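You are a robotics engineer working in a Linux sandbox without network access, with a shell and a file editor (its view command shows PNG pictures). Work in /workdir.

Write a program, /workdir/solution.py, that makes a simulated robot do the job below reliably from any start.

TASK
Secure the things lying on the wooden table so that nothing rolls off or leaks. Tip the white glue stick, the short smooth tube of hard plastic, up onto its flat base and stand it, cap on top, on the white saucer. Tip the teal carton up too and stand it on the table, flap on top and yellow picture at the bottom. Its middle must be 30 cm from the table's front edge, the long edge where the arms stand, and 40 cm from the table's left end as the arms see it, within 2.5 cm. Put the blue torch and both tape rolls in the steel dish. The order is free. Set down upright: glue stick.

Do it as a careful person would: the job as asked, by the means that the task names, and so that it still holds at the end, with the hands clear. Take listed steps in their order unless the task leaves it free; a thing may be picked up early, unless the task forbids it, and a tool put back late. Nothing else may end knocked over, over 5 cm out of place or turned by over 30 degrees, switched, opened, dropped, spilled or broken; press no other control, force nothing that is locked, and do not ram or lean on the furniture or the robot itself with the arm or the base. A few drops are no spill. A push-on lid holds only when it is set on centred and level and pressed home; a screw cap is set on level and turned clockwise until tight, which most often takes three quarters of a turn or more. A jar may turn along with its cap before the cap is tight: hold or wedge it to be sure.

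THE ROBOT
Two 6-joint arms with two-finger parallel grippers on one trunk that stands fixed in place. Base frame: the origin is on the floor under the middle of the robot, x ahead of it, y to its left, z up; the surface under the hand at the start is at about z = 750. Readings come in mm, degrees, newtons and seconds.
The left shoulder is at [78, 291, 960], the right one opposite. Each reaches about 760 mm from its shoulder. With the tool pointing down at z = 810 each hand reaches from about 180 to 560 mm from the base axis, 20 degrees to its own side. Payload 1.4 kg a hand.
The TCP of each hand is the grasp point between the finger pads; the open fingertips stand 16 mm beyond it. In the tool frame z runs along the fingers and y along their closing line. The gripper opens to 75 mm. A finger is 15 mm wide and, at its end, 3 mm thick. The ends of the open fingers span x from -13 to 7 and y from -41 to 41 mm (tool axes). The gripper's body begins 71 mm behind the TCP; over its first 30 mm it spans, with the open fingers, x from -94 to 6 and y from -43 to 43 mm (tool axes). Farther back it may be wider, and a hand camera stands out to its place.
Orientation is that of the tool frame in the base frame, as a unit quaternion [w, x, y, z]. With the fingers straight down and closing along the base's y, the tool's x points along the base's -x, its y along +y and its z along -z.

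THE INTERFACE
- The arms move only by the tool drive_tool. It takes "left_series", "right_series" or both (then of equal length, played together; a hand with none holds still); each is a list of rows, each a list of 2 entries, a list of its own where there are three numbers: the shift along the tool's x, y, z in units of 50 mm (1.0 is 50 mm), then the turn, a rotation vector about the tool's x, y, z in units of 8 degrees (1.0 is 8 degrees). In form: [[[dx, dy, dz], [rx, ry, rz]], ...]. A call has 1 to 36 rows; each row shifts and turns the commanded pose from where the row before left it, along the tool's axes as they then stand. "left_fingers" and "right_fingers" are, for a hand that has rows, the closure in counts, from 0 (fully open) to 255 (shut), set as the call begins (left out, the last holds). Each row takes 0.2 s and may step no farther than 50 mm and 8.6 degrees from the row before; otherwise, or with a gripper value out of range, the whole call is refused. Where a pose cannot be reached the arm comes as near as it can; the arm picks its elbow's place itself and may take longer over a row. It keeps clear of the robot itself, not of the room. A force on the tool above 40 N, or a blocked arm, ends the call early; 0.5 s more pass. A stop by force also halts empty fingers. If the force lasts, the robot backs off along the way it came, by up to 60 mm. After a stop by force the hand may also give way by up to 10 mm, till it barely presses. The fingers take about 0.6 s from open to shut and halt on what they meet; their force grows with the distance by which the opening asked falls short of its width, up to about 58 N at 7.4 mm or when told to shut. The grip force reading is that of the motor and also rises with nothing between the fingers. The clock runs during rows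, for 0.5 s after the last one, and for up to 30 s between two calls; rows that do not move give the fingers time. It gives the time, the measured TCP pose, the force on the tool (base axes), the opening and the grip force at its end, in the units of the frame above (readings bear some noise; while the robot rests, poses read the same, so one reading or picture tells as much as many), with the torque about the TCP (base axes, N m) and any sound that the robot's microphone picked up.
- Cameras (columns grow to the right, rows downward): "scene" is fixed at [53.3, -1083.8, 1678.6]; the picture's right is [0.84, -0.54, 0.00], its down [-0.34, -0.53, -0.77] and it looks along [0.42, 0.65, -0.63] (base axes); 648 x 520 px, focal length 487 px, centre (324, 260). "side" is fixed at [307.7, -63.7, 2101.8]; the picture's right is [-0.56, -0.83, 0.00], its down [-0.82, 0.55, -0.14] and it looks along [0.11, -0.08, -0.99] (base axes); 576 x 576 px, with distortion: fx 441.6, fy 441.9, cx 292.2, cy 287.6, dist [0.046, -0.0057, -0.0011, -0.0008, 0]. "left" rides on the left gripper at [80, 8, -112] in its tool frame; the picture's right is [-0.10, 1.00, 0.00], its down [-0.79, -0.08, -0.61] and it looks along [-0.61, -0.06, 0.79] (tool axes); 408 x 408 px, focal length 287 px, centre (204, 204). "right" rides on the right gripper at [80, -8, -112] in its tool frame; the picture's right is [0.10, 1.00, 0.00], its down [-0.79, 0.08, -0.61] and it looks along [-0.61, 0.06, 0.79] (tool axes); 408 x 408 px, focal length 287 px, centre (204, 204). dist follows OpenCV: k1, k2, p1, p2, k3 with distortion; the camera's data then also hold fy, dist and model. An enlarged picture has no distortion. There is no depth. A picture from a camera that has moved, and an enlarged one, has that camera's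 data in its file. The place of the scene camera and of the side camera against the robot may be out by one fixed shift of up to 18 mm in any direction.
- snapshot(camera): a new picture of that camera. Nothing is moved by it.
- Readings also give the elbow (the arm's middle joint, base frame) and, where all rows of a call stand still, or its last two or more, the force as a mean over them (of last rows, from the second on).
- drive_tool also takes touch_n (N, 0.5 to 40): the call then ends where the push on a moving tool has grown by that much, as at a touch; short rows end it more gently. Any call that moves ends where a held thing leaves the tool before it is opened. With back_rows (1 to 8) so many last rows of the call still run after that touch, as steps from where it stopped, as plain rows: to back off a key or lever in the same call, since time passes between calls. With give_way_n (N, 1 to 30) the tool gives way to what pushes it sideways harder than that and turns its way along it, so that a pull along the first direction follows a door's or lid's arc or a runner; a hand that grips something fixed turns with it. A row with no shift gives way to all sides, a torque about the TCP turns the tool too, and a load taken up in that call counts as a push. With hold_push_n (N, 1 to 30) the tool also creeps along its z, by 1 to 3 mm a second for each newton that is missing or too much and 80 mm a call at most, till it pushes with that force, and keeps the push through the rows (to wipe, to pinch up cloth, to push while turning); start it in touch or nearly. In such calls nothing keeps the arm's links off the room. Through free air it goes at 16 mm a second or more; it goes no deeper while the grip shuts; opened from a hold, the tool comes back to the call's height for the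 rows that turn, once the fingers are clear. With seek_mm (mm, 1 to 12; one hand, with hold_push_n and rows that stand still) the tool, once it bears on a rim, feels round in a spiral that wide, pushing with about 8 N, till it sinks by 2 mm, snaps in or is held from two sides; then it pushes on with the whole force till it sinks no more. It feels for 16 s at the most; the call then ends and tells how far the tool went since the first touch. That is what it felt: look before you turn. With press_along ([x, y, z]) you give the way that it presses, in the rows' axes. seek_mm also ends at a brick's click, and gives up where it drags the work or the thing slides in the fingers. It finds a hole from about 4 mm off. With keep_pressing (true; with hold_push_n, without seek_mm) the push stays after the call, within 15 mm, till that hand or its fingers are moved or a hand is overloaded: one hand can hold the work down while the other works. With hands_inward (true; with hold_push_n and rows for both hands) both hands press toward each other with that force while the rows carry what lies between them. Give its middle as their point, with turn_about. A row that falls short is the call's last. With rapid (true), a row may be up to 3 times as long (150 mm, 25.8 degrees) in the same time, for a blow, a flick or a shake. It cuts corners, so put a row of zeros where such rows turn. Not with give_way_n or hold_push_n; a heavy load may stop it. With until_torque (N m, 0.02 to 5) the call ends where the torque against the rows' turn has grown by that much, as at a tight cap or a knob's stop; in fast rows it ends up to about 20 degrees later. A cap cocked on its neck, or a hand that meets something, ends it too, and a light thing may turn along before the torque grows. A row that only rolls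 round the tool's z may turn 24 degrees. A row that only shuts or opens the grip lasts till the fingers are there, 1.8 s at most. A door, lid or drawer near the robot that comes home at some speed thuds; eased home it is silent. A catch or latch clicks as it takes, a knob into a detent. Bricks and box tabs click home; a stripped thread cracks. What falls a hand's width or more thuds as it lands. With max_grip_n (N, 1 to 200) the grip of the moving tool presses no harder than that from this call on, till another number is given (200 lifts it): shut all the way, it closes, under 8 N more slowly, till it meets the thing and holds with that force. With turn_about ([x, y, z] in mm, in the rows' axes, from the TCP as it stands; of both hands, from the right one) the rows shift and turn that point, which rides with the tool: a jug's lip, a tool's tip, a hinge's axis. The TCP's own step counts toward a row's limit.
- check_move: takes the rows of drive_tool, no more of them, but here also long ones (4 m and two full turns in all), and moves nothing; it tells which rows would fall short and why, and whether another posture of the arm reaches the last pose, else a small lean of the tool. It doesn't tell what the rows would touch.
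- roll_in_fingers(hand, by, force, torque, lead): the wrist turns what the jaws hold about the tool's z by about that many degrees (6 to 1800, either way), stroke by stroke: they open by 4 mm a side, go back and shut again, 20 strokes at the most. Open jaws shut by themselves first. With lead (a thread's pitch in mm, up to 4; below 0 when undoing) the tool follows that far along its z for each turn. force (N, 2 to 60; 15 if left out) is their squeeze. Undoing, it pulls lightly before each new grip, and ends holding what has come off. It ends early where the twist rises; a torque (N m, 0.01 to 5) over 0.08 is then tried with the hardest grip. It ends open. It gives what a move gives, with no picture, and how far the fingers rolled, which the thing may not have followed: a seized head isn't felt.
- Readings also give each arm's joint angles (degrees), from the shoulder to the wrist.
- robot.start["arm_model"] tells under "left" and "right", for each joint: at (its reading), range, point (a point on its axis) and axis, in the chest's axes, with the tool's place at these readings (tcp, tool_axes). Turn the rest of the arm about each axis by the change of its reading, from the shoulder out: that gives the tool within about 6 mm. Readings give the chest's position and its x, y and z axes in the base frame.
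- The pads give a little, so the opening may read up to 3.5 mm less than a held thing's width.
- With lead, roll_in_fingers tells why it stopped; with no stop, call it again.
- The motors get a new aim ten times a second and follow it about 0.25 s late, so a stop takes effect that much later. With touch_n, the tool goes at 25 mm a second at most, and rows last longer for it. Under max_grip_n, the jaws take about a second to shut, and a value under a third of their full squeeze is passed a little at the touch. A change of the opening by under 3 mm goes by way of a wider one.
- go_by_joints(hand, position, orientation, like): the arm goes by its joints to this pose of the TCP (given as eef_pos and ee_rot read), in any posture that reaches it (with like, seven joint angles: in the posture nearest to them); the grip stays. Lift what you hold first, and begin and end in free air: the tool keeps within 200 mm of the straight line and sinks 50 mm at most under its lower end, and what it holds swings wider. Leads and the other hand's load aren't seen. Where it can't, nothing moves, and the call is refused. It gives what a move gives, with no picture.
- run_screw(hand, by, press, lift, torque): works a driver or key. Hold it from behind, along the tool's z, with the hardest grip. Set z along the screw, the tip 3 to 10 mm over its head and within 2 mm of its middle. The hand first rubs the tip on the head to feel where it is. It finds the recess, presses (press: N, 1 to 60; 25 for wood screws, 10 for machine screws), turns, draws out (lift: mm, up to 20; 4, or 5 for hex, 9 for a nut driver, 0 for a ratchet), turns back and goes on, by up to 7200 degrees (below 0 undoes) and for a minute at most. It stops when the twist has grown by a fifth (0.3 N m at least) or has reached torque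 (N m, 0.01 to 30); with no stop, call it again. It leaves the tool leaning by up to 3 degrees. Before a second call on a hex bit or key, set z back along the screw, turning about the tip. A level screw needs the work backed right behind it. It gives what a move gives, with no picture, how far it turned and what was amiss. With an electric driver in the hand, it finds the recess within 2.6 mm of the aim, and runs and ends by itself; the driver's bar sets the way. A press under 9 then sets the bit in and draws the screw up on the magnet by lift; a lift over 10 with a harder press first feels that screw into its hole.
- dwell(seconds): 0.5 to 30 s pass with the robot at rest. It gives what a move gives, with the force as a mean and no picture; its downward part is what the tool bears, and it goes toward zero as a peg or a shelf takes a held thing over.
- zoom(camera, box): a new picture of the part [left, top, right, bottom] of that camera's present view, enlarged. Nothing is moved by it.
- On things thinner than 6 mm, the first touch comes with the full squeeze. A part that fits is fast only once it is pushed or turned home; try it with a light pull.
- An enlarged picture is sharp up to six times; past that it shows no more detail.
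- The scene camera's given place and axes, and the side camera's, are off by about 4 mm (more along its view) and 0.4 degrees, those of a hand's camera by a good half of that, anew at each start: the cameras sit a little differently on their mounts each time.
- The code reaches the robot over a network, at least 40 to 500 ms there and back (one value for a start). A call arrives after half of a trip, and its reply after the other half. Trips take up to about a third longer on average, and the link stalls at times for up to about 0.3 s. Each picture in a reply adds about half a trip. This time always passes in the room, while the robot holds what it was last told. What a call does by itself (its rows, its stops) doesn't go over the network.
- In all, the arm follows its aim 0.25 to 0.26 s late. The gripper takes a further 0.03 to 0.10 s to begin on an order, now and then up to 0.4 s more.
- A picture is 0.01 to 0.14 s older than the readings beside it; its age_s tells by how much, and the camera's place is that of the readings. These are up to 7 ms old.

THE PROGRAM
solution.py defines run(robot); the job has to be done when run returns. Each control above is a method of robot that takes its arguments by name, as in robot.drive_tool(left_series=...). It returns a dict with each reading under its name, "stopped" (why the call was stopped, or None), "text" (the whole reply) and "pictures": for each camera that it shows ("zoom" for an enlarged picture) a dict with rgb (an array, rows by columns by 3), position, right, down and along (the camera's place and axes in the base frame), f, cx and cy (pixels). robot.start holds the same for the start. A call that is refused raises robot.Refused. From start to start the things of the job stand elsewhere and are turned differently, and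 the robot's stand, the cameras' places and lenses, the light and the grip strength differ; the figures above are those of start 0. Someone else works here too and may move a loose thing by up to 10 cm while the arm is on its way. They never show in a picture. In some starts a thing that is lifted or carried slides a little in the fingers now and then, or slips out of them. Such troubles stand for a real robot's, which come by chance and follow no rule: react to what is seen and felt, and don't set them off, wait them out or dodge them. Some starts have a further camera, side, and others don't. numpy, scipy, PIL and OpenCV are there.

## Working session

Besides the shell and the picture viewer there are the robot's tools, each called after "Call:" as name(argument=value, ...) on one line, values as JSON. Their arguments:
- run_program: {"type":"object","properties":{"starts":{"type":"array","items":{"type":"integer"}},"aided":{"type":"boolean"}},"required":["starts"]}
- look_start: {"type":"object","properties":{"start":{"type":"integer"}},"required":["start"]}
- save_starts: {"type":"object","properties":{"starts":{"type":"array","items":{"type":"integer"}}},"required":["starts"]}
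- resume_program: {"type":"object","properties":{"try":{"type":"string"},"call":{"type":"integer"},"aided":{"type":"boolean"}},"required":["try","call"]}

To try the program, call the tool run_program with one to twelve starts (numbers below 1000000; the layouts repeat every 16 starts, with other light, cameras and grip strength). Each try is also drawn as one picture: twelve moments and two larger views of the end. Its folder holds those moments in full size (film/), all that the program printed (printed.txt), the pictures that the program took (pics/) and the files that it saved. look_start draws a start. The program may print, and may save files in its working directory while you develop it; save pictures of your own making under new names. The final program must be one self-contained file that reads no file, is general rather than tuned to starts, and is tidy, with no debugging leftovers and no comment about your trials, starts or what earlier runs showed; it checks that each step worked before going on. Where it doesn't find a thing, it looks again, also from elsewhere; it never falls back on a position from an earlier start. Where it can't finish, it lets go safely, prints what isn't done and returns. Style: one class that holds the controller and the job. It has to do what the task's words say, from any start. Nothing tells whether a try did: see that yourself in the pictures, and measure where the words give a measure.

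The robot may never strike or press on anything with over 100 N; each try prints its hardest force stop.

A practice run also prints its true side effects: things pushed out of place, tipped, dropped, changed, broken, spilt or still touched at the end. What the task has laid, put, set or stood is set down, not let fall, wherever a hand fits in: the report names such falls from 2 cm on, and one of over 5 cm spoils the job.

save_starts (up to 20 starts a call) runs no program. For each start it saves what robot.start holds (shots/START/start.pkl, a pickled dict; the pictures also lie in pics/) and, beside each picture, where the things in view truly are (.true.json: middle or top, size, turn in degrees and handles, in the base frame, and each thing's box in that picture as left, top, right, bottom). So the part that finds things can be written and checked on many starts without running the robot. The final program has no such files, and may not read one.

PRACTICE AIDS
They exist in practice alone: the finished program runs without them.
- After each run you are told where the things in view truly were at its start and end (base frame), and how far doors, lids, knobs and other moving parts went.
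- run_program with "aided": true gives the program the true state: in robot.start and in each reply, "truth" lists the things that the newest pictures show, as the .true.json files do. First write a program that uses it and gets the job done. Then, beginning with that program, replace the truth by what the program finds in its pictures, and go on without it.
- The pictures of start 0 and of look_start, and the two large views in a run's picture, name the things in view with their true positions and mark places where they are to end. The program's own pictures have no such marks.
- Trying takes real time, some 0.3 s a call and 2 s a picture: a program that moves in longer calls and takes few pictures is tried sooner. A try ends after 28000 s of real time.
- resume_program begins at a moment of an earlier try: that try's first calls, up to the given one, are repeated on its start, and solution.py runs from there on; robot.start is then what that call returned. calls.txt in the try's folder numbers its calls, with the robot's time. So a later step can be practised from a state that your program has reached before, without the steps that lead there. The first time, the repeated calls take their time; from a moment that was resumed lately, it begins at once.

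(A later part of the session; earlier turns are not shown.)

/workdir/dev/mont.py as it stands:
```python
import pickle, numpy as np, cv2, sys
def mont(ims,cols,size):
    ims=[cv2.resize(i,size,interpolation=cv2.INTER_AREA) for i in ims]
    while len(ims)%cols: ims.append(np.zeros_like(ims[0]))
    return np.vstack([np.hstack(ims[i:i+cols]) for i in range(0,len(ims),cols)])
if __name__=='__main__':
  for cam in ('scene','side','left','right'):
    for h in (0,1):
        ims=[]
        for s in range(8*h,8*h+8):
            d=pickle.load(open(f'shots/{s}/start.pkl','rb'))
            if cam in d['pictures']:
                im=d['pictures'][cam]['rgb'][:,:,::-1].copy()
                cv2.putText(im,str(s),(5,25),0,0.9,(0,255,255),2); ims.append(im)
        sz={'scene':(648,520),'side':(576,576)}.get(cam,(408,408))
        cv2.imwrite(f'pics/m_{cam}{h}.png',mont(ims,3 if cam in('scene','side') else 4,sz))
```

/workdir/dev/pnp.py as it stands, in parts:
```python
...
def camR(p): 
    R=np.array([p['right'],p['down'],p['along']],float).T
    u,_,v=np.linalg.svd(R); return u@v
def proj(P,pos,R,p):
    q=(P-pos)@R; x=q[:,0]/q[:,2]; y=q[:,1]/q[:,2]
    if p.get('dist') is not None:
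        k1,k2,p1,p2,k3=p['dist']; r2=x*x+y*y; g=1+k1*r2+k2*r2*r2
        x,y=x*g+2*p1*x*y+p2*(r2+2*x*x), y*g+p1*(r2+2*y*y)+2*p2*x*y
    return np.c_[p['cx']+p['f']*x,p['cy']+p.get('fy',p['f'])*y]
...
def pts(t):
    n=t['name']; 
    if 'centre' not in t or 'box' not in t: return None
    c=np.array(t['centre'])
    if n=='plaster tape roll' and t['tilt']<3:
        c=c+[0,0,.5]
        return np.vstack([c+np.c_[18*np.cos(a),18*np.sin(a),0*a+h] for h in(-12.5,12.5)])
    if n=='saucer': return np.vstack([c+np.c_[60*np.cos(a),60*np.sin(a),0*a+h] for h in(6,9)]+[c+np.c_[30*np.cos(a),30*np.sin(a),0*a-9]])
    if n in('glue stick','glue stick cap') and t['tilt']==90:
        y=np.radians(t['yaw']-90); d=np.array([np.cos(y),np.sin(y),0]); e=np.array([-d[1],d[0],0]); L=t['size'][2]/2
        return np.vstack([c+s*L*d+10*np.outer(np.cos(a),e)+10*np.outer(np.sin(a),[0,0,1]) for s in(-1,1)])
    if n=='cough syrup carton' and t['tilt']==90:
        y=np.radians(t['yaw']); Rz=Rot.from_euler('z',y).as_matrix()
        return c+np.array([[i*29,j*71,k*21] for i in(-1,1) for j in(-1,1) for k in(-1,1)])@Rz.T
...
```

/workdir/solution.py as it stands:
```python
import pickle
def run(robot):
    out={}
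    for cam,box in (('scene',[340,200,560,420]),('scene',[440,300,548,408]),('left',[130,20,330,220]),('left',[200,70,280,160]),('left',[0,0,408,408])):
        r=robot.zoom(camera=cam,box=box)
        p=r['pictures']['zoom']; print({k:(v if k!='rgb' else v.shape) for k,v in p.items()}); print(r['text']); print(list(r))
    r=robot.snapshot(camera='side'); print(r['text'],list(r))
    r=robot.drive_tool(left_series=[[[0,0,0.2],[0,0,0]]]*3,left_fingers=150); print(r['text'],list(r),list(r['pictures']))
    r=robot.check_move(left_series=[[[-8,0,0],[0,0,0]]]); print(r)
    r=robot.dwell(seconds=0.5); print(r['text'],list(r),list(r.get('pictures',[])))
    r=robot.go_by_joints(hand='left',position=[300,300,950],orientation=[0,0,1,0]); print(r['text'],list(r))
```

View /workdir/pics/t.png

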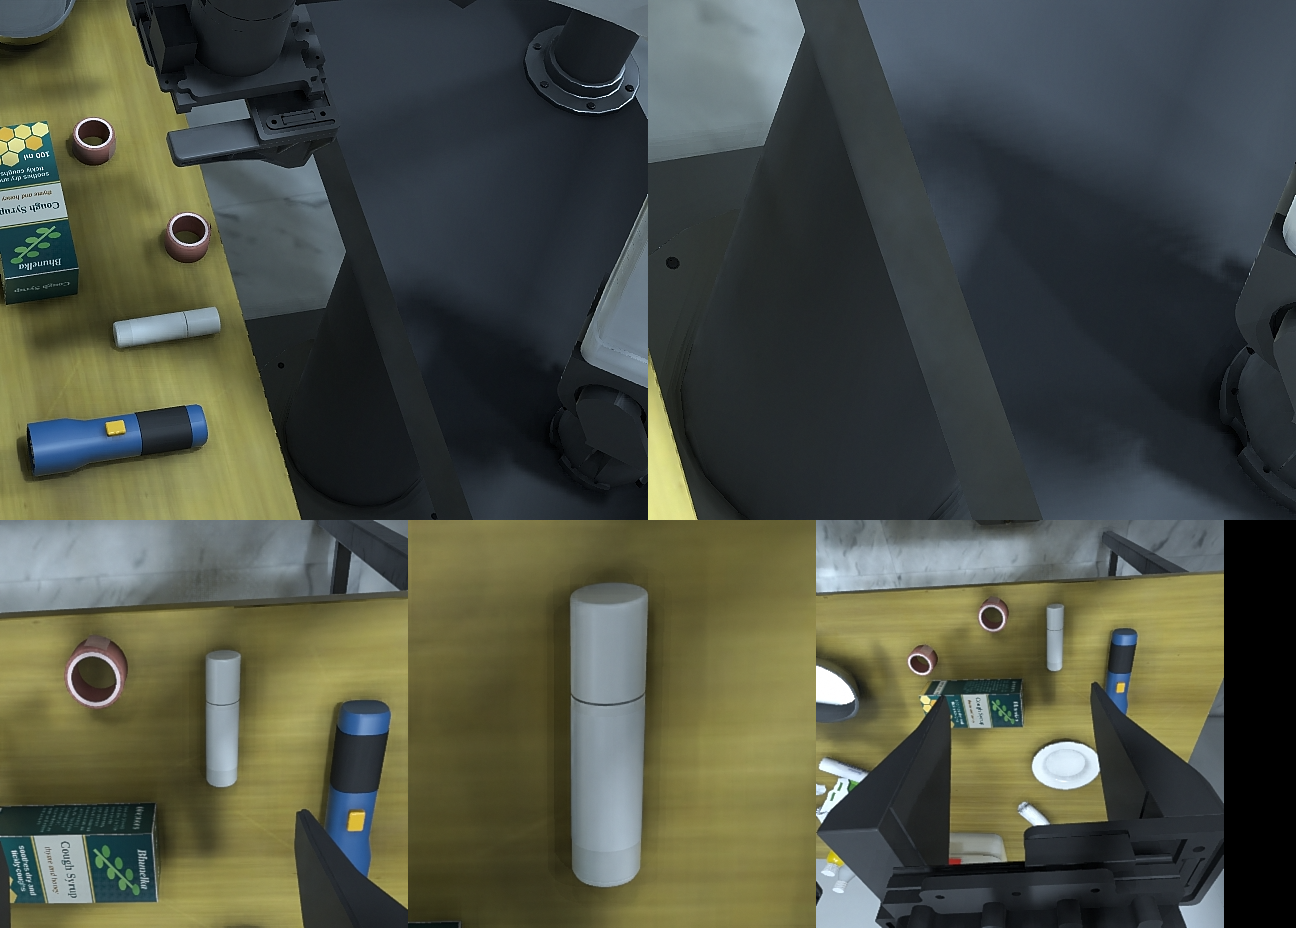

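```bash
cd /workdir && python3 - <<'E'
import re
s=open('dev/pnp.py').read()
s=s.replace("for s in(-1,1)])\n    if n=='cough","for s in((-1,1) if 'cap' in n else (1,-.52))])\n    if n=='cough").replace("y=np.radians(t['yaw']-90)","y=np.radians(t['yaw']+90)")
open('dev/pnp.py','w').write(s)
E
python3 dev/pnp.py | grep -v side | awk 'NR<=48'
python3 - <<'E'
import pickle,numpy as np
np.set_printoptions(precision=1,suppress=True,linewidth=200)
from scipy.spatial.transform import Rotation as Rot
# bring each start's model to one reference posture
for side in ('left','right'):
  for s in (0,1,5,9):
    m=pickle.load(open(f'/workdir/shots/{s}/start.pkl','rb'))['arm_model'][side]
    P=np.array(m['point']);A=np.array(m['axis']);tcp=np.array(m['tcp']);T=np.array(m['tool_axes']).T
    ref=[0,0,0,90,90,90,0]
    for j in range(6,-1,-1):
        if j==2: continue
        R=Rot.from_rotvec(A[j]*np.radians(ref[j]-m['at'][j])).as_matrix()
        tcp=P[j]+R@(tcp-P[j]);T=R@T
        for k in range(j+1,7): P[k]=P[j]+R@(P[k]-P[j]);A[k]=R@A[k]
    print(side,s,P[[0,1,3,4,5,6]].round(1).tolist(),tcp)
  print(A.round(3).tolist(),T.round(3).tolist())
E
```

```text
left 0 [-2.3  1.6  6.4 -0.7  1.2  0.6] 20 1.41 tcp err [-4.6  1.   4.9]
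left 1 [ 1.2 24.   1.6 -1.  -0.3 -2.5] 8 0.36 tcp err [ 1.3 18.6  2.3]
left 2 [  4.  -13.4  17.    3.6   1.9   3. ] 20 1.53 tcp err [ 0.3 -2.2 14.2]
left 3 [-2.1  5.3  6.1 -1.1 -0.4 -3.3] 20 1.49 tcp err [-2.  -1.4  6.8]
left 4 [ 12.6 -17.2  23.3   0.5   5.2   6.5] 20 1.69 tcp err [ 2.8 -7.4 16.2]
left 5 [-10.7 -10.5   4.9  -2.6  -0.7   2.6] 24 1.13 tcp err [ -9.  -11.9   6.2]
left 6 [ 2.7 12.8  4.4 -0.8  2.1 -1.3] 20 1.13 tcp err [-1.6  9.4  1.8]
left 7 [-8.1 -0.4 -5.5  0.7 -2.4 -0.5] 24 1.39 tcp err [-3.6  0.2 -2.2]
left 8 [-4.5 -6.1  6.9  0.3 -1.6 -1.9] 20 1.29 tcp err [-1.7 -8.3  9.1]
left 9 [ 2.4  1.3 -3.3  2.6  0.1  1.5] 24 1.27 tcp err [ 2.3  8.5 -3.7]
left 10 [-12.7   5.6   2.3   2.2  -2.3  -5.1] 12 1.18 tcp err [-9.2  2.6  5.2]
left 11 [-5.1 -0.9 -1.  -0.7 -0.1 -0.8] 20 2.39 tcp err [-5.  -3.4 -0.8]
left 12 [ 3.6 -6.  10.   1.9  2.   3.2] 24 1.51 tcp err [-0.1  2.1  7.1]
left 13 [ 2.1 -9.8 -1.6  3.9 -1.2  2.3] 16 2.54 tcp err [ 4.5  1.1 -0.1]
left 14 [-6.7  2.2  5.2  1.7 -1.3 -2.4] 24 1.25 tcp err [-4.5  2.   6.8]
left 15 [-14.2  -8.6   1.   -0.9  -4.4  -3.4] 20 0.88 tcp err [ -6.3 -15.    7.5]
right 0 [-14.5   9.9  -3.6  -1.3  -3.7  -4.5] 12 4.44 tcp err [-7.1  1.1  1.7]
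right 1 [-25.4  -5.2 -11.1  -1.8  -3.4   1.7] 8 8.59 tcp err [-19.3  -6.   -6.4]
right 2 [-4.8 -6.7 18.5 -1.2 -2.7  1.6] 4 0.05 tcp err [ 0.1 -6.8 22.1]
right 3 [ 4.3 11.9 13.9 -5.6  2.  -1.9] 20 1.34 tcp err [ 0.4 -1.7 10.9]
right 4 [-20.7  10.6  -8.3   0.1  -5.6  -2.3] 24 8.44 tcp err [-9.9  7.3  0. ]
right 5 [-8.7 -1.8  4.4 -4.1 -0.6 -1.6] 20 9.65 tcp err [ -7.5 -12.    5. ]
right 6 [-6.6 13.5  2.1 -1.8 -1.  -0.2] 20 1.12 tcp err [-4.7  9.8  3.3]
right 7 [-15.1   8.    0.7  -0.6  -2.4   0.7] 20 1.09 tcp err [-10.6   7.8   4. ]
right 8 [-23.4   2.9  -0.3  -0.7  -4.2  -0.1] 12 4.6 tcp err [-15.4   1.4   5.7]
right 9 [-27.2  16.   -3.1   0.2  -5.3  -0.6] 20 1.0 tcp err [-17.1  15.5   4.8]
right 10 [-5.  -6.4  8.7 -3.5  0.6  3. ] 4 0.01 tcp err [-6.4 -9.   7.5]
right 11 [-25.5  17.    3.8  -3.   -5.2   3.4] 20 1.13 tcp err [-16.2  16.4  11.2]
right 12 [-13.9  -3.    1.9   3.4  -1.3  -2.2] 16 6.98 tcp err [-10.9   0.4   4.4]
right 13 [11.8 -5.7  5.5 -2.9  4.3 -3.5] 12 0.58 tcp err [  3.5 -16.   -0.3]
right 14 [-13.2  -4.2  -5.4  -0.7  -2.2   2.4] 24 12.17 tcp err [-9.3 -2.  -2.3]
right 15 [-15.9  20.7 -10.4  -3.7  -6.   -1.5] 16 11.4 tcp err [-4.7 11.7 -1.6]
scene 0 [ 4.6 -4.3 12.  -0.  -0.   0.3] 24 0.66 tcp err 
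scene 1 [ 9.8  5.9 -1.9 -0.  -0.1 -0.3] 24 0.75 tcp err 
scene 2 [12.  -4.   5.7  0.   0.   0.2] 24 0.83 tcp err 
scene 3 [-2.3  0.9  3.  -0.2 -1.   0.4] 24 1.01 tcp err 
scene 4 [ 5.7 -2.5 10.1 -0.1 -0.5  0. ] 24 0.79 tcp err 
scene 5 [-16.2  -1.6   4.5   0.1  -0.4   0.2] 24 1.4 tcp err 
scene 6 [-15.9   9.4  12.5   0.   -0.3   0. ] 24 0.84 tcp err 
scene 7 [ 6.9 -9.5 11.6  0.  -0.4  0.1] 24 0.75 tcp err 
scene 8 [-3.1 -9.4 15.7  0.  -0.5 -0.1] 24 2.92 tcp err 
scene 9 [ -5.5 -16.6  15.9   0.1  -0.   -0.2] 24 0.74 tcp err 
scene 10 [-19.    7.1  14.9   0.3  -0.2  -0.4] 20 7.02 tcp err 
scene 11 [-20.8  -2.3  15.   -0.   -0.1   0. ] 24 0.84 tcp err 
scene 12 [ 4.5 -2.5  3.6 -0.3 -0.7  0.2] 24 0.87 tcp err 
scene 13 [12.   3.6 -5.7  0.2 -0.2  0.1] 24 0.67 tcp err 
scene 14 [-1.2  9.8  8.8  0.1 -0.3  0.3] 24 0.76 tcp err 
scene 15 [-22.1 -10.9   0.7  -0.3  -0.5   0.1] 24 1.15 tcp err 
left 0 [[60.0, 300.0, -40.9], [80.0, 300.0, 0.0], [80.0, 300.0, 263.9], [325.1, 300.0, 324.0], [364.5, 300.0, 250.0], [325.0, 300.0, 214.7]] [281.  300.   83.7]
left 1 [[60.0, 300.0, -40.9], [80.0, 299.9, 0.0], [80.0, 300.0, 264.0], [325.0, 300.0, 324.0], [364.5, 300.0, 249.9], [325.0, 300.0, 214.7]] [281.  299.9  83.7]
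left 5 [[60.0, 300.0, -40.9], [80.0, 299.9, 0.0], [80.0, 299.9, 264.0], [325.0, 300.0, 324.0], [364.5, 300.0, 250.0], [325.0, 300.0, 214.7]] [281.  300.   83.7]
left 9 [[60.0, 300.0, -40.9], [80.0, 300.0, 0.0], [80.0, 299.9, 264.0], [325.0, 300.0, 324.0], [364.5, 300.0, 250.0], [325.0, 300.0, 214.7]] [281.  300.   83.7]
[[0.0, 0.0, -1.0], [-0.0, 1.0, 0.0], [0.0, 0.0, 0.0], [-0.0, 1.0, -0.0], [-0.0, 1.0, -0.0], [1.0, 0.0, -0.0], [0.0, 0.0, 1.0]] [[-1.0, 0.0, -0.0], [-0.0, 1.0, -0.0], [0.0, -0.0, -1.0]]
right 0 [[60.0, -300.0, -40.9], [80.0, -300.0, 0.0], [80.1, -299.9, 264.0], [325.0, -299.9, 324.0], [364.5, -299.9, 250.0], [325.0, -300.0, 214.7]] [ 281.1 -300.    83.7]
right 1 [[60.0, -300.0, -40.9], [79.9, -300.0, 0.0], [80.0, -300.0, 264.0], [325.0, -300.0, 324.0], [364.5, -300.0, 250.0], [325.0, -300.0, 214.7]] [ 281.  -300.    83.8]
right 5 [[60.0, -300.0, -40.9], [80.0, -300.0, 0.0], [80.0, -299.9, 264.0], [325.0, -299.9, 324.1], [364.5, -300.0, 250.0], [324.9, -300.0, 214.8]] [ 281.  -300.    83.7]
right 9 [[60.0, -300.0, -40.9], [80.0, -300.0, 0.0], [80.0, -299.9, 264.0], [325.0, -300.0, 324.0], [364.5, -300.0, 250.0], [325.0, -300.1, 214.7]] [ 281.  -300.    83.7]
[[0.0, 0.0, 1.0], [0.0, 1.0, 0.0], [0.0, 0.0, 0.0], [0.0, 1.0, -0.0], [0.0, 1.0, -0.0], [-1.0, 0.0, 0.0], [-0.0, -0.0, -1.0]] [[-1.0, 0.0, -0.0], [0.0, 1.0, -0.0], [0.0, -0.0, -1.0]]
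```

```bash
cd /workdir && cat > dev/kin.py <<'E'
import numpy as np
from scipy.spatial.transform import Rotation as Rot
LO=np.array([-148,-88,2,-88,2,-118.]);HI=np.array([173,118,175,88,178,118.])
REF=np.array([0,0,90,90,90,0.])
def chain(side):
    s=1 if side=='left' else -1
    P=np.array([[60,300*s,960-41],[80,300*s,960],[80,300*s,1224],[325,300*s,1284],[364.5,300*s,1210],[325,300*s,1174.7]],float)
    A=np.array([[0,0,-s],[0,1,0],[0,1,0],[0,1,0],[s,0,0],[0,0,s]],float)
    return P,A,np.array([281,300*s,1043.7]),np.diag([-1.,1,-1])
def fk(side,q,full=False):
    P,A,p,R=chain(side)
    for j in range(5,-1,-1):
        M=Rot.from_rotvec(A[j]*np.radians(q[j]-REF[j])).as_matrix()
        p=P[j]+M@(p-P[j]);R=M@R
        P[j+1:]=P[j]+(P[j+1:]-P[j])@M.T; A[j+1:]=A[j+1:]@M.T
    return (p,R,P,A) if full else (p,R)
def ik(side,p,R):
    s=1 if side=='left' else -1
    W=p-166.3*R[:,2]-44*R[:,0]-[60,300*s,960]
    az=np.arctan2(W[1],W[0]); e=np.array([np.cos(az),np.sin(az),0]); n=np.array([-e[1],e[0],0])
    z=R[:,2]; lat=z@n; d=np.array([z@e,z[2]]); c=np.hypot(*d); d=d/max(c,1e-9)
    r=np.array([np.hypot(W[0],W[1])-20,W[2]])-74*d
    L=np.hypot(*r); a,b=264,np.hypot(245,60)
    margin=a+b-L
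    L=min(L,a+b-1e-6)
    if L<abs(a-b)+1: return np.zeros(6),-1
    q2=np.arctan2(r[0],r[1])-np.arccos((a*a+L*L-b*b)/(2*a*L))
    bend=np.pi-np.arccos((a*a+b*b-L*L)/(2*a*b))
    q3=bend+np.arctan2(60,245)
    pitch=np.arctan2(d[0],d[1])
    q4=(pitch-q2-q3+np.pi)%(2*np.pi)-np.pi
    q5=np.pi/2+s*np.arctan2(lat,c)
    x0=np.cross(n,d[0]*e+[0,0,d[1]]); y0=np.cross(z,x0)
    q6=-s*np.arctan2(R[:,0]@y0,R[:,0]@x0)
    return np.degrees([-s*az,q2,q3,q4,q5,q6]),margin
if __name__=='__main__':
    rng=np.random.default_rng(0)
    for side in('left','right'):
        for i in range(4):
            q=rng.uniform([-60,-20,20,-80,20,-110],[60,80,140,80,160,110]); print(np.round(ik(side,*fk(side,q))[0]-q,2))
    print(fk('left',[39.9,8.3,96.3,75.6,89.6,39.6]),fk('right',[41.0,10.4,88,81,90.2,40.9]))
E
python3 dev/kin.py
cat > dev/feas.py <<'E'
import sys; sys.path.insert(0,'dev')
from kin import *
import json,glob
def things(s):
    o={}
    for f in glob.glob(f'shots/{s}/pics/*.true.json'):
        for t in json.load(open(f))['things']:
            if 'centre' in t or t['name']=='table top': o[t['name']]=t
    return o
def marg(side,p,R):
    q,m=ik(side,p,R); return min((q-LO).min(),(HI-q).min(),m/2),q
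Z=np.array([0,0,1.])
def grasp(u,tilt,flip):
    z=-Z*np.cos(tilt)-u*np.sin(tilt); x=flip*(u*np.cos(tilt)-Z*np.sin(tilt)); return np.c_[x,np.cross(z,x),z]
def place(az,tilt,flip):
    h=np.array([np.cos(az),np.sin(az),0]); z=h*np.cos(tilt)-Z*np.sin(tilt); x=flip*(Z*np.cos(tilt)+h*np.sin(tilt)); return np.c_[x,np.cross(z,x),z]
for what in('stick','carton'):
  for s in range(16):
    t=things(s); tt=t['table top']['top']
    if what=='stick': u=np.array([-1.,0,0]); g=np.array(t['glue stick']['centre'])+u*12; goal=np.array(t['saucer']['centre'][:2]+[755+48])
    else: u=np.array([0,1.,0]); g=np.array(t['cough syrup carton']['centre'])+u*25; goal=np.array([tt[0]-165,tt[1]+200,750+96])
    line=f'{what} {s:2d} '
    for side in('left','right'):
      for flip in(-1,1):
        line+=f'| {side[0]}{flip:+d} '
        for tilt in(15,25,35,45,55):
            T=np.radians(tilt); m1=marg(side,g,grasp(u,T,flip))[0]; m2=max(marg(side,goal,place(a,T,flip))[0] for a in np.radians(np.arange(-180,180,5)))
            line+='%3d/%-3d'%(m1,m2) if min(m1,m2)>-6 else '   .   '
    print(line)
E
python3 dev/feas.py
```

```text
[-0. -0.  0. -0.  0.  0.]
[ 0. -0.  0. -0.  0.  0.]
[-0.  0. -0.  0.  0.  0.]
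[ 0.  0. -0.  0.  0.  0.]
[ 0. -0.  0.  0. -0.  0.]
[ 0. -0. -0.  0.  0.  0.]
[ 0. -0.  0. -0.  0.  0.]
[-0.  0. -0.  0.  0. -0.]
(array([252.68247133, 100.82117189, 977.56002426]), array([[-0.99996081,  0.00521249, -0.00715597],
       [ 0.00523491,  0.99998144, -0.00311676],
       [ 0.00713959, -0.0031541 , -0.99996954]])) (array([ 258.87901568,  -89.71474189, 1002.49423401]), array([[-0.99994652, -0.00174855,  0.01019318],
       [-0.00170545,  0.99998958,  0.00423564],
       [-0.01020048,  0.00421803, -0.99993908]]))
stick  0 | l-1    .      .      .      .      .   | l+1  44/13  35/17  28/18  21/18  16/17 | r-1   6/30   8/21  10/7     .      .   | r+1    .      .      .      .      .   
stick  1 | l-1  -3/36   1/47   5/57   9/67  11/69 | l+1  35/13  28/23  21/26  16/28  13/28 | r-1  13/48  15/50  17/36  19/19  20/0  | r+1    .    49/-5  49/-1  44/-3  34/-3 
stick  2 | l-1    .    -4/52  -2/66  -1/68  -3/48 | l+1  53/13  45/19  38/20  32/19  27/18 | r-1   4/23   6/13   7/0     .      .   | r+1    .      .      .      .      .   
stick  3 | l-1    .      .      .      .      .   | l+1  48/13  38/16  29/16  21/16  14/15 | r-1   3/24   4/15   5/1     .      .   | r+1    .      .      .      .      .   
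stick  4 | l-1    .      .      .      .      .   | l+1  37/13  28/23  19/33  12/29   6/30 | r-1   8/31  10/22  11/8     .      .   | r+1    .      .      .      .      .   
stick  5 | l-1    .      .      .      .      .   | l+1  44/13  36/23  28/26  21/26  16/24 | r-1   6/46   8/40  10/27  10/9     .   | r+1    .      .      .    46/-5    .   
stick  6 | l-1    .      .      .      .      .   | l+1  48/9   38/11  29/10  21/11  14/11 | r-1   3/-5    .      .      .      .   | r+1    .      .      .      .      .   
stick  7 | l-1    .      .      .      .      .   | l+1  66/0   56/3   46/6   38/4   31/3  | r-1  -4/21  -3/12  -3/-1    .      .   | r+1    .      .      .      .      .   
stick  8 | l-1    .    -4/55  -2/68  -1/53  -3/33 | l+1  53/7   45/12  38/13  32/12  27/12 | r-1   4/47   6/57   7/44   8/27   7/7  | r+1  51/-2  60/-2  57/2   47/0   37/0  
stick  9 | l-1    .      .      .      .      .   | l+1  48/13  38/22  29/22  21/21  14/19 | r-1   3/27   4/18   5/4     .      .   | r+1    .      .      .      .      .   
stick 10 | l-1  -3/30   1/43   5/49   9/57  11/66 | l+1  35/14  28/24  21/33  16/36  13/36 | r-1  13/33  15/24  17/10    .      .   | r+1    .      .      .      .      .   
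stick 11 | l-1    .      .      .      .      .   | l+1  48/1   38/9   29/12  20/10  14/7  | r-1    .      .      .      .      .   | r+1    .      .      .      .      .   
stick 12 | l-1    .      .      .      .      .   | l+1  44/13  36/21  28/21  21/20  16/19 | r-1   6/47   8/47  10/33  10/16   9/-3 | r+1    .    40/-4  49/-5  46/-3    .   
stick 13 | l-1    .      .      .      .      .   | l+1  36/14  27/23  19/33  12/34   6/34 | r-1   9/43  10/34  12/20  12/3     .   | r+1    .      .      .      .      .   
stick 14 | l-1    .      .      .      .      .   | l+1  48/7   38/8   29/9   21/10  14/9  | r-1   3/10   4/1     .      .      .   | r+1    .      .      .      .      .   
stick 15 | l-1    .      .      .      .      .   | l+1  37/13  28/23  19/26  12/24   6/23 | r-1   8/34  10/25  11/11  12/-5    .   | r+1    .      .      .      .      .   
carton  0 | l-1  -1/49   0/62   0/50   0/32  -1/11 | l+1  52/0   62/4   58/3   49/4   40/0  | r-1    .      .      .      .      .   | r+1    .      .      .      .      .   
carton  1 | l-1  -5/45  -3/60  -2/70  -3/51    .   | l+1  59/13  63/13  56/14  49/11  42/11 | r-1   7/40    .      .      .      .   | r+1    .      .      .      .      .   
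carton  2 | l-1    .      .      .      .      .   | l+1    .    52/-2  61/-1  52/-1  44/-5 | r-1  12/41    .      .      .      .   | r+1    .      .      .      .      .   
carton  3 | l-1   7/51  10/58  11/42  12/24  12/4  | l+1  46/0   55/-1  55/1   46/0   36/-1 | r-1    .      .      .      .      .   | r+1    .      .      .      .      .   
carton  4 | l-1   5/46   7/61   9/64  10/45  10/25 | l+1  55/8   60/11  56/10  47/11  36/8  | r-1    .      .      .      .      .   | r+1    .      .      .      .      .   
carton  5 | l-1  -1/49   0/62   0/50   0/32  -1/11 | l+1  52/0   62/4   58/3   49/4   40/0  | r-1    .      .      .      .      .   | r+1    .      .      .      .      .   
carton  6 | l-1   7/51  10/58  11/42  12/24  12/4  | l+1  46/0   55/-1  55/1   46/0   36/-1 | r-1    .      .      .      .      .   | r+1    .      .      .      .      .   
carton  7 | l-1   4/35   5/24   6/9     .      .   | l+1    .      .      .      .      .   | r-1    .      .      .      .      .   | r+1    .      .      .      .      .   
carton  8 | l-1    .      .      .      .      .   | l+1    .    52/-2  61/-1  52/-1  44/-5 | r-1  12/41    .      .      .      .   | r+1    .      .      .      .      .   
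carton  9 | l-1   7/51  10/58  11/42  12/24  12/4  | l+1  46/0   55/-1  55/1   46/0   36/-1 | r-1    .      .      .      .      .   | r+1    .      .      .      .      .   
carton 10 | l-1  -5/45  -3/60  -2/70  -3/51    .   | l+1  59/13  63/13  56/14  49/11  42/11 | r-1   7/40    .      .      .      .   | r+1    .      .      .      .      .   
carton 11 | l-1   7/51  10/58  11/42  12/24  12/4  | l+1  46/0   55/-1  55/1   46/0   36/-1 | r-1    .      .      .      .      .   | r+1    .      .      .      .      .   
carton 12 | l-1  -1/49   0/62   0/50   0/32  -1/11 | l+1  52/0   62/4   58/3   49/4   40/0  | r-1    .      .      .      .      .   | r+1    .      .      .      .      .   
carton 13 | l-1   5/46   7/61   9/64  10/45  10/25 | l+1  55/8   60/11  56/10  47/11  36/8  | r-1    .      .      .      .      .   | r+1    .      .      .      .      .   
carton 14 | l-1   7/51  10/58  11/42  12/24  12/4  | l+1  46/0   55/-1  55/1   46/0   36/-1 | r-1    .      .      .      .      .   | r+1    .      .      .      .      .   
carton 15 | l-1   5/46   7/61   9/64  10/45  10/25 | l+1  55/8   60/11  56/10  47/11  36/8  | r-1    .      .      .      .      .   | r+1    .      .      .      .      .   
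```

```bash
cd /workdir && cat > dev/collect_body.py <<'E'

import pickle, os, time
def quat(R):
    x,y,z,w=Rot.from_matrix(R).as_quat(); return [float(w),float(x),float(y),float(z)]
def pose(r,side):
    w,x,y,z=r[side+'_ee_rot']; return np.array(r[side+'_eef_pos']),Rot.from_quat([x,y,z,w]).as_matrix()
def run(robot):
    print(os.getcwd(), os.path.exists('/workdir/dev'), os.cpu_count())
    log=[('start',robot.start)]
    def go(side,p,R):
        q,m=ik(side,p,R)
        r=robot.go_by_joints(hand=side,position=[float(v) for v in p],orientation=quat(R),like=[float(v) for v in np.insert(q,2,0)])
        r['cmd']=(side,p,R,q); log.append(('go',r)); return r
    def zoom_table(cam):
        p=robot.start['pictures'][cam]; R=np.array([p['right'],p['down'],p['along']]).T
        for x in (350,650):
            for y in (-350,-50,250):
                P=np.array([[x+i*170,y+j*170,750] for i in(-1,1) for j in(-1,1)])-p['position']; q=P@R
                uv=q[:,:2]/q[:,2:]*p['f']+[p['cx'],p['cy']]; H,W=p['rgb'].shape[:2]
                b=np.clip(np.r_[uv.min(0),uv.max(0)],0,[W,H,W,H]).astype(int).tolist()
                if b[2]-b[0]>20 and b[3]-b[1]>20: log.append(('zoom_'+cam,robot.zoom(camera=cam,box=b)))
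    park={'left':[-100,-25,80,80,90,0],'right':[-100,-25,80,80,90,0]}
    for side in park:
        for az in (-30,-100):
            q=np.array(park[side],float); q[0]=az; go(side,*fk(side,q))
    log.append(('scene',robot.snapshot(camera='scene')))
    zoom_table('scene')
    rng=np.random.default_rng(1)
    for side in('left','right'):
        s=1 if side=='left' else -1
        go(side,*fk(side,[-30,-25,80,80,90,0]))
        n=0; last=None
        while n<22:
            p=np.array([rng.uniform(300,600),s*rng.uniform(-50,300),rng.uniform(900,1000)])
            R=Rot.from_euler('z',rng.uniform(-180,180),degrees=True).as_matrix()@Rot.from_euler('yx',[rng.uniform(-25,50),rng.uniform(-15,15)],degrees=True).as_matrix()@np.diag([-1.,1,-1])
            q,m=ik(side,p,R)
            if m<15 or (q-LO).min()<8 or (HI-q).min()<8 or q[4]<35 or q[4]>145: continue
            c=p+R@[80,0,-112]; a=R@[-.61,0,.79]; hit=c+a*(750-c[2])/a[2]
            if not(330<hit[0]<650 and -300<hit[1]<280): continue
            if (p-R[:,2]*166)[0]<200: continue
            try: go(side,p,R)
            except robot.Refused as e: print('refused',str(e)[:100]); continue
            log.append(('hand_'+side,robot.zoom(camera=side,box=[0,0,408,408]))); n+=1
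            if n%4==0:
                z=[[[0,0,0],[0,0,0]]]
                for k,rows in enumerate((z,[[[0,0,.4],[0,0,0]]],[[[0,0,-.4],[0,0,0]]],[[[0,.4,0],[0,0,1]]],[[[0,0,0],[0,0,-1]],[[0,-.4,0],[0,0,0]]])):
                    r=robot.drive_tool(**{side+'_series':rows}); r['rows']=rows; r['side']=side; log.append(('drive',r))
                    if k in(2,4): log.append(('hand_'+side,robot.zoom(camera=side,box=[0,0,408,408])))
        for az in (-30,-100): go(side,*fk(side,[az,-25,80,80,90,0]))
    pickle.dump(log,open('log.pkl','wb'))
E
(sed '/^if __name__/,$d' dev/kin.py; cat dev/collect_body.py) > solution.py
```

```text
(no output)
```

Call:
run_program(starts=[5], aided=true)

```text
start 5: the program ran to its end; ended at 167 s after 175 calls; force stops 0; side effects: none; picture: runs/003_start5/film.png
truly, at the start (base frame, mm): glue stick middle [314.0, 118.0, 760.0], turned -90.0 degrees; saucer top [543.0, 140.0, 755.0], turned -179.0 degrees; cough syrup carton middle [400.0, 1.0, 771.0], turned 0.0 degrees; table top top [715.0, -250.0, 750.0], turned -90.0 degrees; pocket torch middle [366.0, 204.0, 767.0], turned 0.0 degrees; dressing dish top [364.0, -257.0, 754.0], turned 82.0 degrees; plaster tape roll middle [275.0, 43.0, 762.0], turned 98.0 degrees; plaster tape roll middle [332.0, -63.0, 762.0], turned 73.0 degrees; glue stick cap middle [282.0, 118.0, 760.0], turned -90.0 degrees; torch switch middle [369.0, 204.0, 784.0], slid to 0.0 (shut 0.0, open 8.0); carton flap middle [400.0, 73.0, 771.0], turned to -0.0 degrees (shut 0.0, open 88.0); steel dressing dish middle [364.0, -257.0, 769.0], turned 82.0 degrees; saucer middle [543.0, 140.0, 759.0], turned -179.0 degrees; long wrapped bandage middle [566.0, -266.0, 762.0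]
truly, at the end (base frame, mm): glue stick middle [314.0, 118.0, 760.0], turned -90.0 degrees; saucer top [543.0, 140.0, 755.0], turned -179.0 degrees; cough syrup carton middle [400.0, 1.0, 771.0], turned 0.0 degrees; table top top [715.0, -250.0, 750.0], turned -90.0 degrees; pocket torch middle [366.0, 204.0, 767.0], turned 0.0 degrees; dressing dish top [364.0, -257.0, 754.0], turned 82.0 degrees; plaster tape roll middle [275.0, 43.0, 762.0], turned 98.0 degrees; plaster tape roll middle [332.0, -63.0, 762.0], turned 73.0 degrees
truly, parts that move: torch switch slides from 0 (shut) to 8 (open) mm: 0 at the start, 0 to 0 on the way, 0 at the end; carton flap turns from 0 (shut) to 88 (open) degrees: -0 at the start, -0 to -0 on the way, -0 at the end; red latch turns from 0 (shut) to 70 (open) degrees: 0 at the start, 0 to 0 on the way, 0 at the end; clear case lid turns from 0 (shut) to 95 (open) degrees: -0 at the start, -0 to -0 on the way, -0 at the end
/workdir/runs/003_start5 True 2
```

```bash
cd /workdir && cat > dev/t2.py <<'E'
import sys; sys.path.insert(0,'dev')
from kin import *
import pickle
np.set_printoptions(precision=1,suppress=True,linewidth=200)
log=pickle.load(open('runs/003_start5/log.pkl','rb'))
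def pose(r,side):
    w,x,y,z=r[side+'_ee_rot']; return np.array(r[side+'_eef_pos']),Rot.from_quat([x,y,z,w]).as_matrix()
n=0
for k,r in log:
    if k=='go':
        side,p,R,q=r['cmd']; P,M=pose(r,side); qq=np.delete(r[side+'_joint angles'],2); n+=1
        if n<20: print('go',side,P-p,np.degrees(Rot.from_matrix(M@R.T).as_rotvec()),qq-q,r[side+'_ft_force'],r['stopped'])
    if k=='drive' and n<20:
        for d,w in r['rows']: p=p+R@d*50; R=R@Rot.from_rotvec(np.radians(w)*8).as_matrix()
        P,M=pose(r,side);print('   drive',r['rows'],P-p,np.degrees(Rot.from_matrix(M@R.T).as_rotvec()),r[side+'_ft_force'])
import cv2
from mont import mont
cv2.imwrite('pics/t.png',mont([r['pictures']['zoom']['rgb'][:,:,::-1] for k,r in log if k.startswith('zoom_')][:4]+[r['pictures']['scene']['rgb'][:,:,::-1] for k,r in log if k=='scene'],3,(486,390)))
E
python3 dev/t2.py
```

```text
go left [ 1.8  1.7 -1.2] [0.3 0.2 0.7] [ 0.5  0.2  0.4 -0.6  1.1  0.6] [-0.7, -1.4, -3.9] None
go left [ 0.6 -1.5 -2.4] [-0.7 -0.  -0.1] [ 0.2 -0.   0.3  0.4  0.2  0. ] [0.9, 0.4, 0.1] None
go right [ 1.7 -0.  -0.9] [0.3 0.  0.3] [-0.1  0.3  0.1 -0.1 -0.4 -0.1] [0.8, 0.7, -2.4] None
go right [ 1.  -3.2  3. ] [-1.2  0.3  0.4] [ 0.5 -0.2  0.  -1.1  0.2  0. ] [1.3, 0.0, -1.5] None
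go left [1.4 0.2 1.4] [ 0.3 -0.3 -0.5] [-0.1 -0.  -0.1 -0.3 -0.4 -0.4] [0.4, 1.0, 3.6] None
go left [2.8 1.5 1.6] [-0.1 -0.2  0.2] [-0.4  0.3 -0.7  0.2 -0.1 -0.2] [3.9, -0.5, 2.1] None
go left [ 2.2 -0.4 -1.9] [ 0.4 -0.2 -0.5] [ 0.3  0.6 -0.4 -0.3  0.3 -0.3] [4.0, -0.6, 0.9] None
go left [-1.7  0.2  2.1] [-0.3  0.2  0. ] [ 0.  -0.5  0.2  0.1 -0.3  0.1] [-5.7, 7.0, -1.9] None
go left [0.7 1.6 2. ] [-0.4 -0.5  0.3] [-0.3 -0.6  0.6 -0.6 -0.1 -0. ] [-1.4, 1.0, -0.8] None
   drive [[[0, 0, 0], [0, 0, 0]]] [0.6 1.1 2. ] [-0.4 -0.5  0.3] [-3.2, 2.9, -0.4]
   drive [[[0, 0, 0.4], [0, 0, 0]]] [ 0.1 -1.1  7.5] [-0.4 -0.8 -0. ] [1.6, -0.1, 3.0]
   drive [[[0, 0, -0.4], [0, 0, 0]]] [-0.8  2.1 -1.9] [-0.   0.1 -0.2] [1.4, -0.7, -0.7]
   drive [[[0, 0.4, 0], [0, 0, 1]]] [-1.4 -0.   3.5] [-0.2 -0.5  0.2] [-8.7, 3.5, -2.4]
   drive [[[0, 0, 0], [0, 0, -1]], [[0, -0.4, 0], [0, 0, 0]]] [ 1.   2.3 -7.2] [0.3 0.8 0.1] [7.0, -3.9, 1.0]
go left [ 1.2  0.1 -2.4] [ 0.5  0.3 -0.4] [ 0.2  0.8 -0.6  0.2  0.4 -0.3] [9.7, -2.6, 0.9] None
go left [ 1.1 -0.4 -0.9] [ 0.   0.3 -0.1] [-0.1  0.6 -0.4  0.2 -0.1 -0.1] [4.4, -1.6, 2.2] None
go left [-0.6  2.3  0.3] [0.3 0.  0.3] [-0.2 -0.4  0.3  0.2  0.2  0. ] [-4.0, 3.7, -2.0] None
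go left [-1.9  0.7  1.5] [ 0.2 -0.5 -0.3] [ 0.2 -0.6  0.4  0.   0.5 -0.3] [-2.7, 1.5, -1.1] None
   drive [[[0, 0, 0], [0, 0, 0]]] [-1.7  0.7  1.5] [ 0.4 -0.6 -0.4] [-3.7, 2.1, -0.9]
   drive [[[0, 0, 0.4], [0, 0, 0]]] [1.3 2.3 6.4] [-0.1 -0.8 -0.1] [0.3, 1.7, 1.2]
   drive [[[0, 0, -0.4], [0, 0, 0]]] [-1.3  0.6 -6.1] [ 0.8  0.5 -0. ] [-3.5, 0.8, -3.2]
   drive [[[0, 0.4, 0], [0, 0, 1]]] [ 0.9 -0.9 -3.2] [0.4 0.4 0. ] [8.1, -3.9, 1.6]
   drive [[[0, 0, 0], [0, 0, -1]], [[0, -0.4, 0], [0, 0, 0]]] [-1.1  0.2  4.3] [-0.2 -0.9 -0.2] [-6.3, 2.9, -2.9]
go left [ 0.5 -0.  -2.6] [0.5 0.5 0.3] [ 0.2  0.7 -0.4  0.1  0.6  0.4] [7.1, -1.6, -0.1] None
go left [-0.  -0.1 -5.4] [0.2 0.4 0.3] [-0.   0.5  0.5 -0.5 -0.1  0.3] [-1.0, -0.1, -2.0] None
go left [ 0.2 -0.6 -0.7] [ 0.3 -0.  -0.4] [ 0.3  0.3 -0.4  0.2  0.3 -0.2] [6.3, -1.9, 1.3] None
go left [-2.4  0.5  1.6] [-0.4  0.1 -0.3] [-0.1 -0.6  0.5 -0.  -0.3 -0.4] [-6.6, 2.7, -2.3] None
   drive [[[0, 0, 0], [0, 0, 0]]] [-2.   0.3  1.7] [-0.5 -0.1 -0.3] [-3.4, 1.4, 0.0]
   drive [[[0, 0, 0.4], [0, 0, 0]]] [ 1.3 -0.7  4.2] [-0.6 -0.4 -0.3] [1.7, -0.3, 1.9]
   drive [[[0, 0, -0.4], [0, 0, 0]]] [-1.2 -0.3 -1.9] [-0.4  0.1 -0.3] [-3.2, 2.3, -2.2]
   drive [[[0, 0.4, 0], [0, 0, 1]]] [ 1.2 -3.4 -2.8] [-0.1  0.6  0.3] [6.9, -4.2, 2.2]
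   drive [[[0, 0, 0], [0, 0, -1]], [[0, -0.4, 0], [0, 0, 0]]] [-0.8  0.1  2.6] [-0.2 -0.1 -0.1] [-6.3, 4.1, -2.3]
go left [ 0.7 -0.5 -3.1] [-0.1  0.5  0. ] [-0.2  0.5 -0.2 -0.  -0.5 -0.1] [4.5, -4.3, 2.0] None
go left [ 1.5 -0.3 -1.5] [ 0.2  0.2 -0.1] [-0.1  0.5 -0.4  0.1  0.1 -0.3] [0.0, -0.5, 0.0] None
```

View /workdir/pics/t.png

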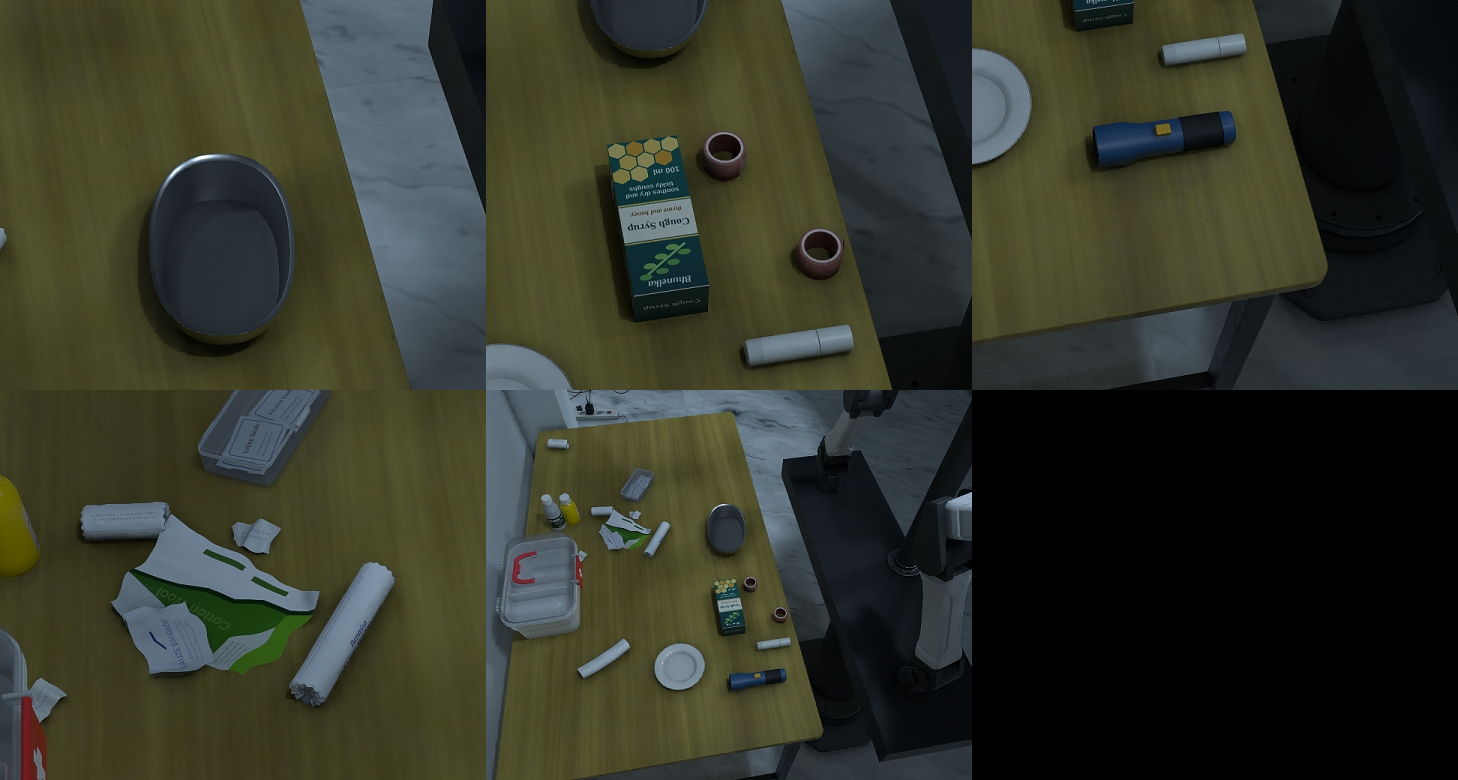

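```bash
cd /workdir && cat > dev/t3.py <<'E'
import sys; sys.path.insert(0,'dev')
from kin import *
from pnp import *
import pickle,cv2
from mont import mont
log=pickle.load(open('runs/003_start5/log.pkl','rb'))
def ortho(p,pos,R,x0=230,x1=730,y0=-350,y1=370,res=1.):
    X,Y=np.meshgrid(np.arange(x0,x1,res),np.arange(y0,y1,res),indexing='ij')
    P=np.c_[X.ravel(),Y.ravel(),0*X.ravel()+750]
    uv=(proj(P,pos,R,p)-.5).astype(np.float32); uv[((P-pos)@R)[:,2]<1]=-9; uv=uv.reshape(*X.shape,2)
    im=cv2.remap(p['rgb'].astype(np.float32),uv,None,cv2.INTER_LINEAR)
    return im
def hp(im):
    r,g,b=im.transpose(2,0,1)+1e-3
    m=((b<.62*g)&(r>.85*g)&(r<1.4*g)&(g>12)).astype(np.uint8); m=cv2.erode(m,np.ones((7,7))).astype(np.float32)
    L=np.log(r+g)
    bl=lambda s: cv2.GaussianBlur(L*m,(0,0),s)/(cv2.GaussianBlur(m,(0,0),s)+1e-6)
    return (bl(1.)-bl(4))*m,m
ims=[]
acc=0;w=0
for k,r in log:
    if k=='zoom_scene':
        p=r['pictures']['zoom']; h,m=hp(ortho(p,p['position'],camR(p))); acc=acc+h;w=w+m
ims.append(acc/np.maximum(w,1))
hands=[r for k,r in log if k=='hand_left']
for r in (hands[0],hands[2],hands[8]):
    p=r['pictures']['zoom']; ims.append(hp(ortho(p,p['position'],camR(p)))[0])
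cv2.imwrite('pics/t.png',mont([np.clip(128+i*4000,0,255).astype(np.uint8) for i in ims],2,(720,500)))
E
python3 dev/t3.py
```

```text
(no output)
```

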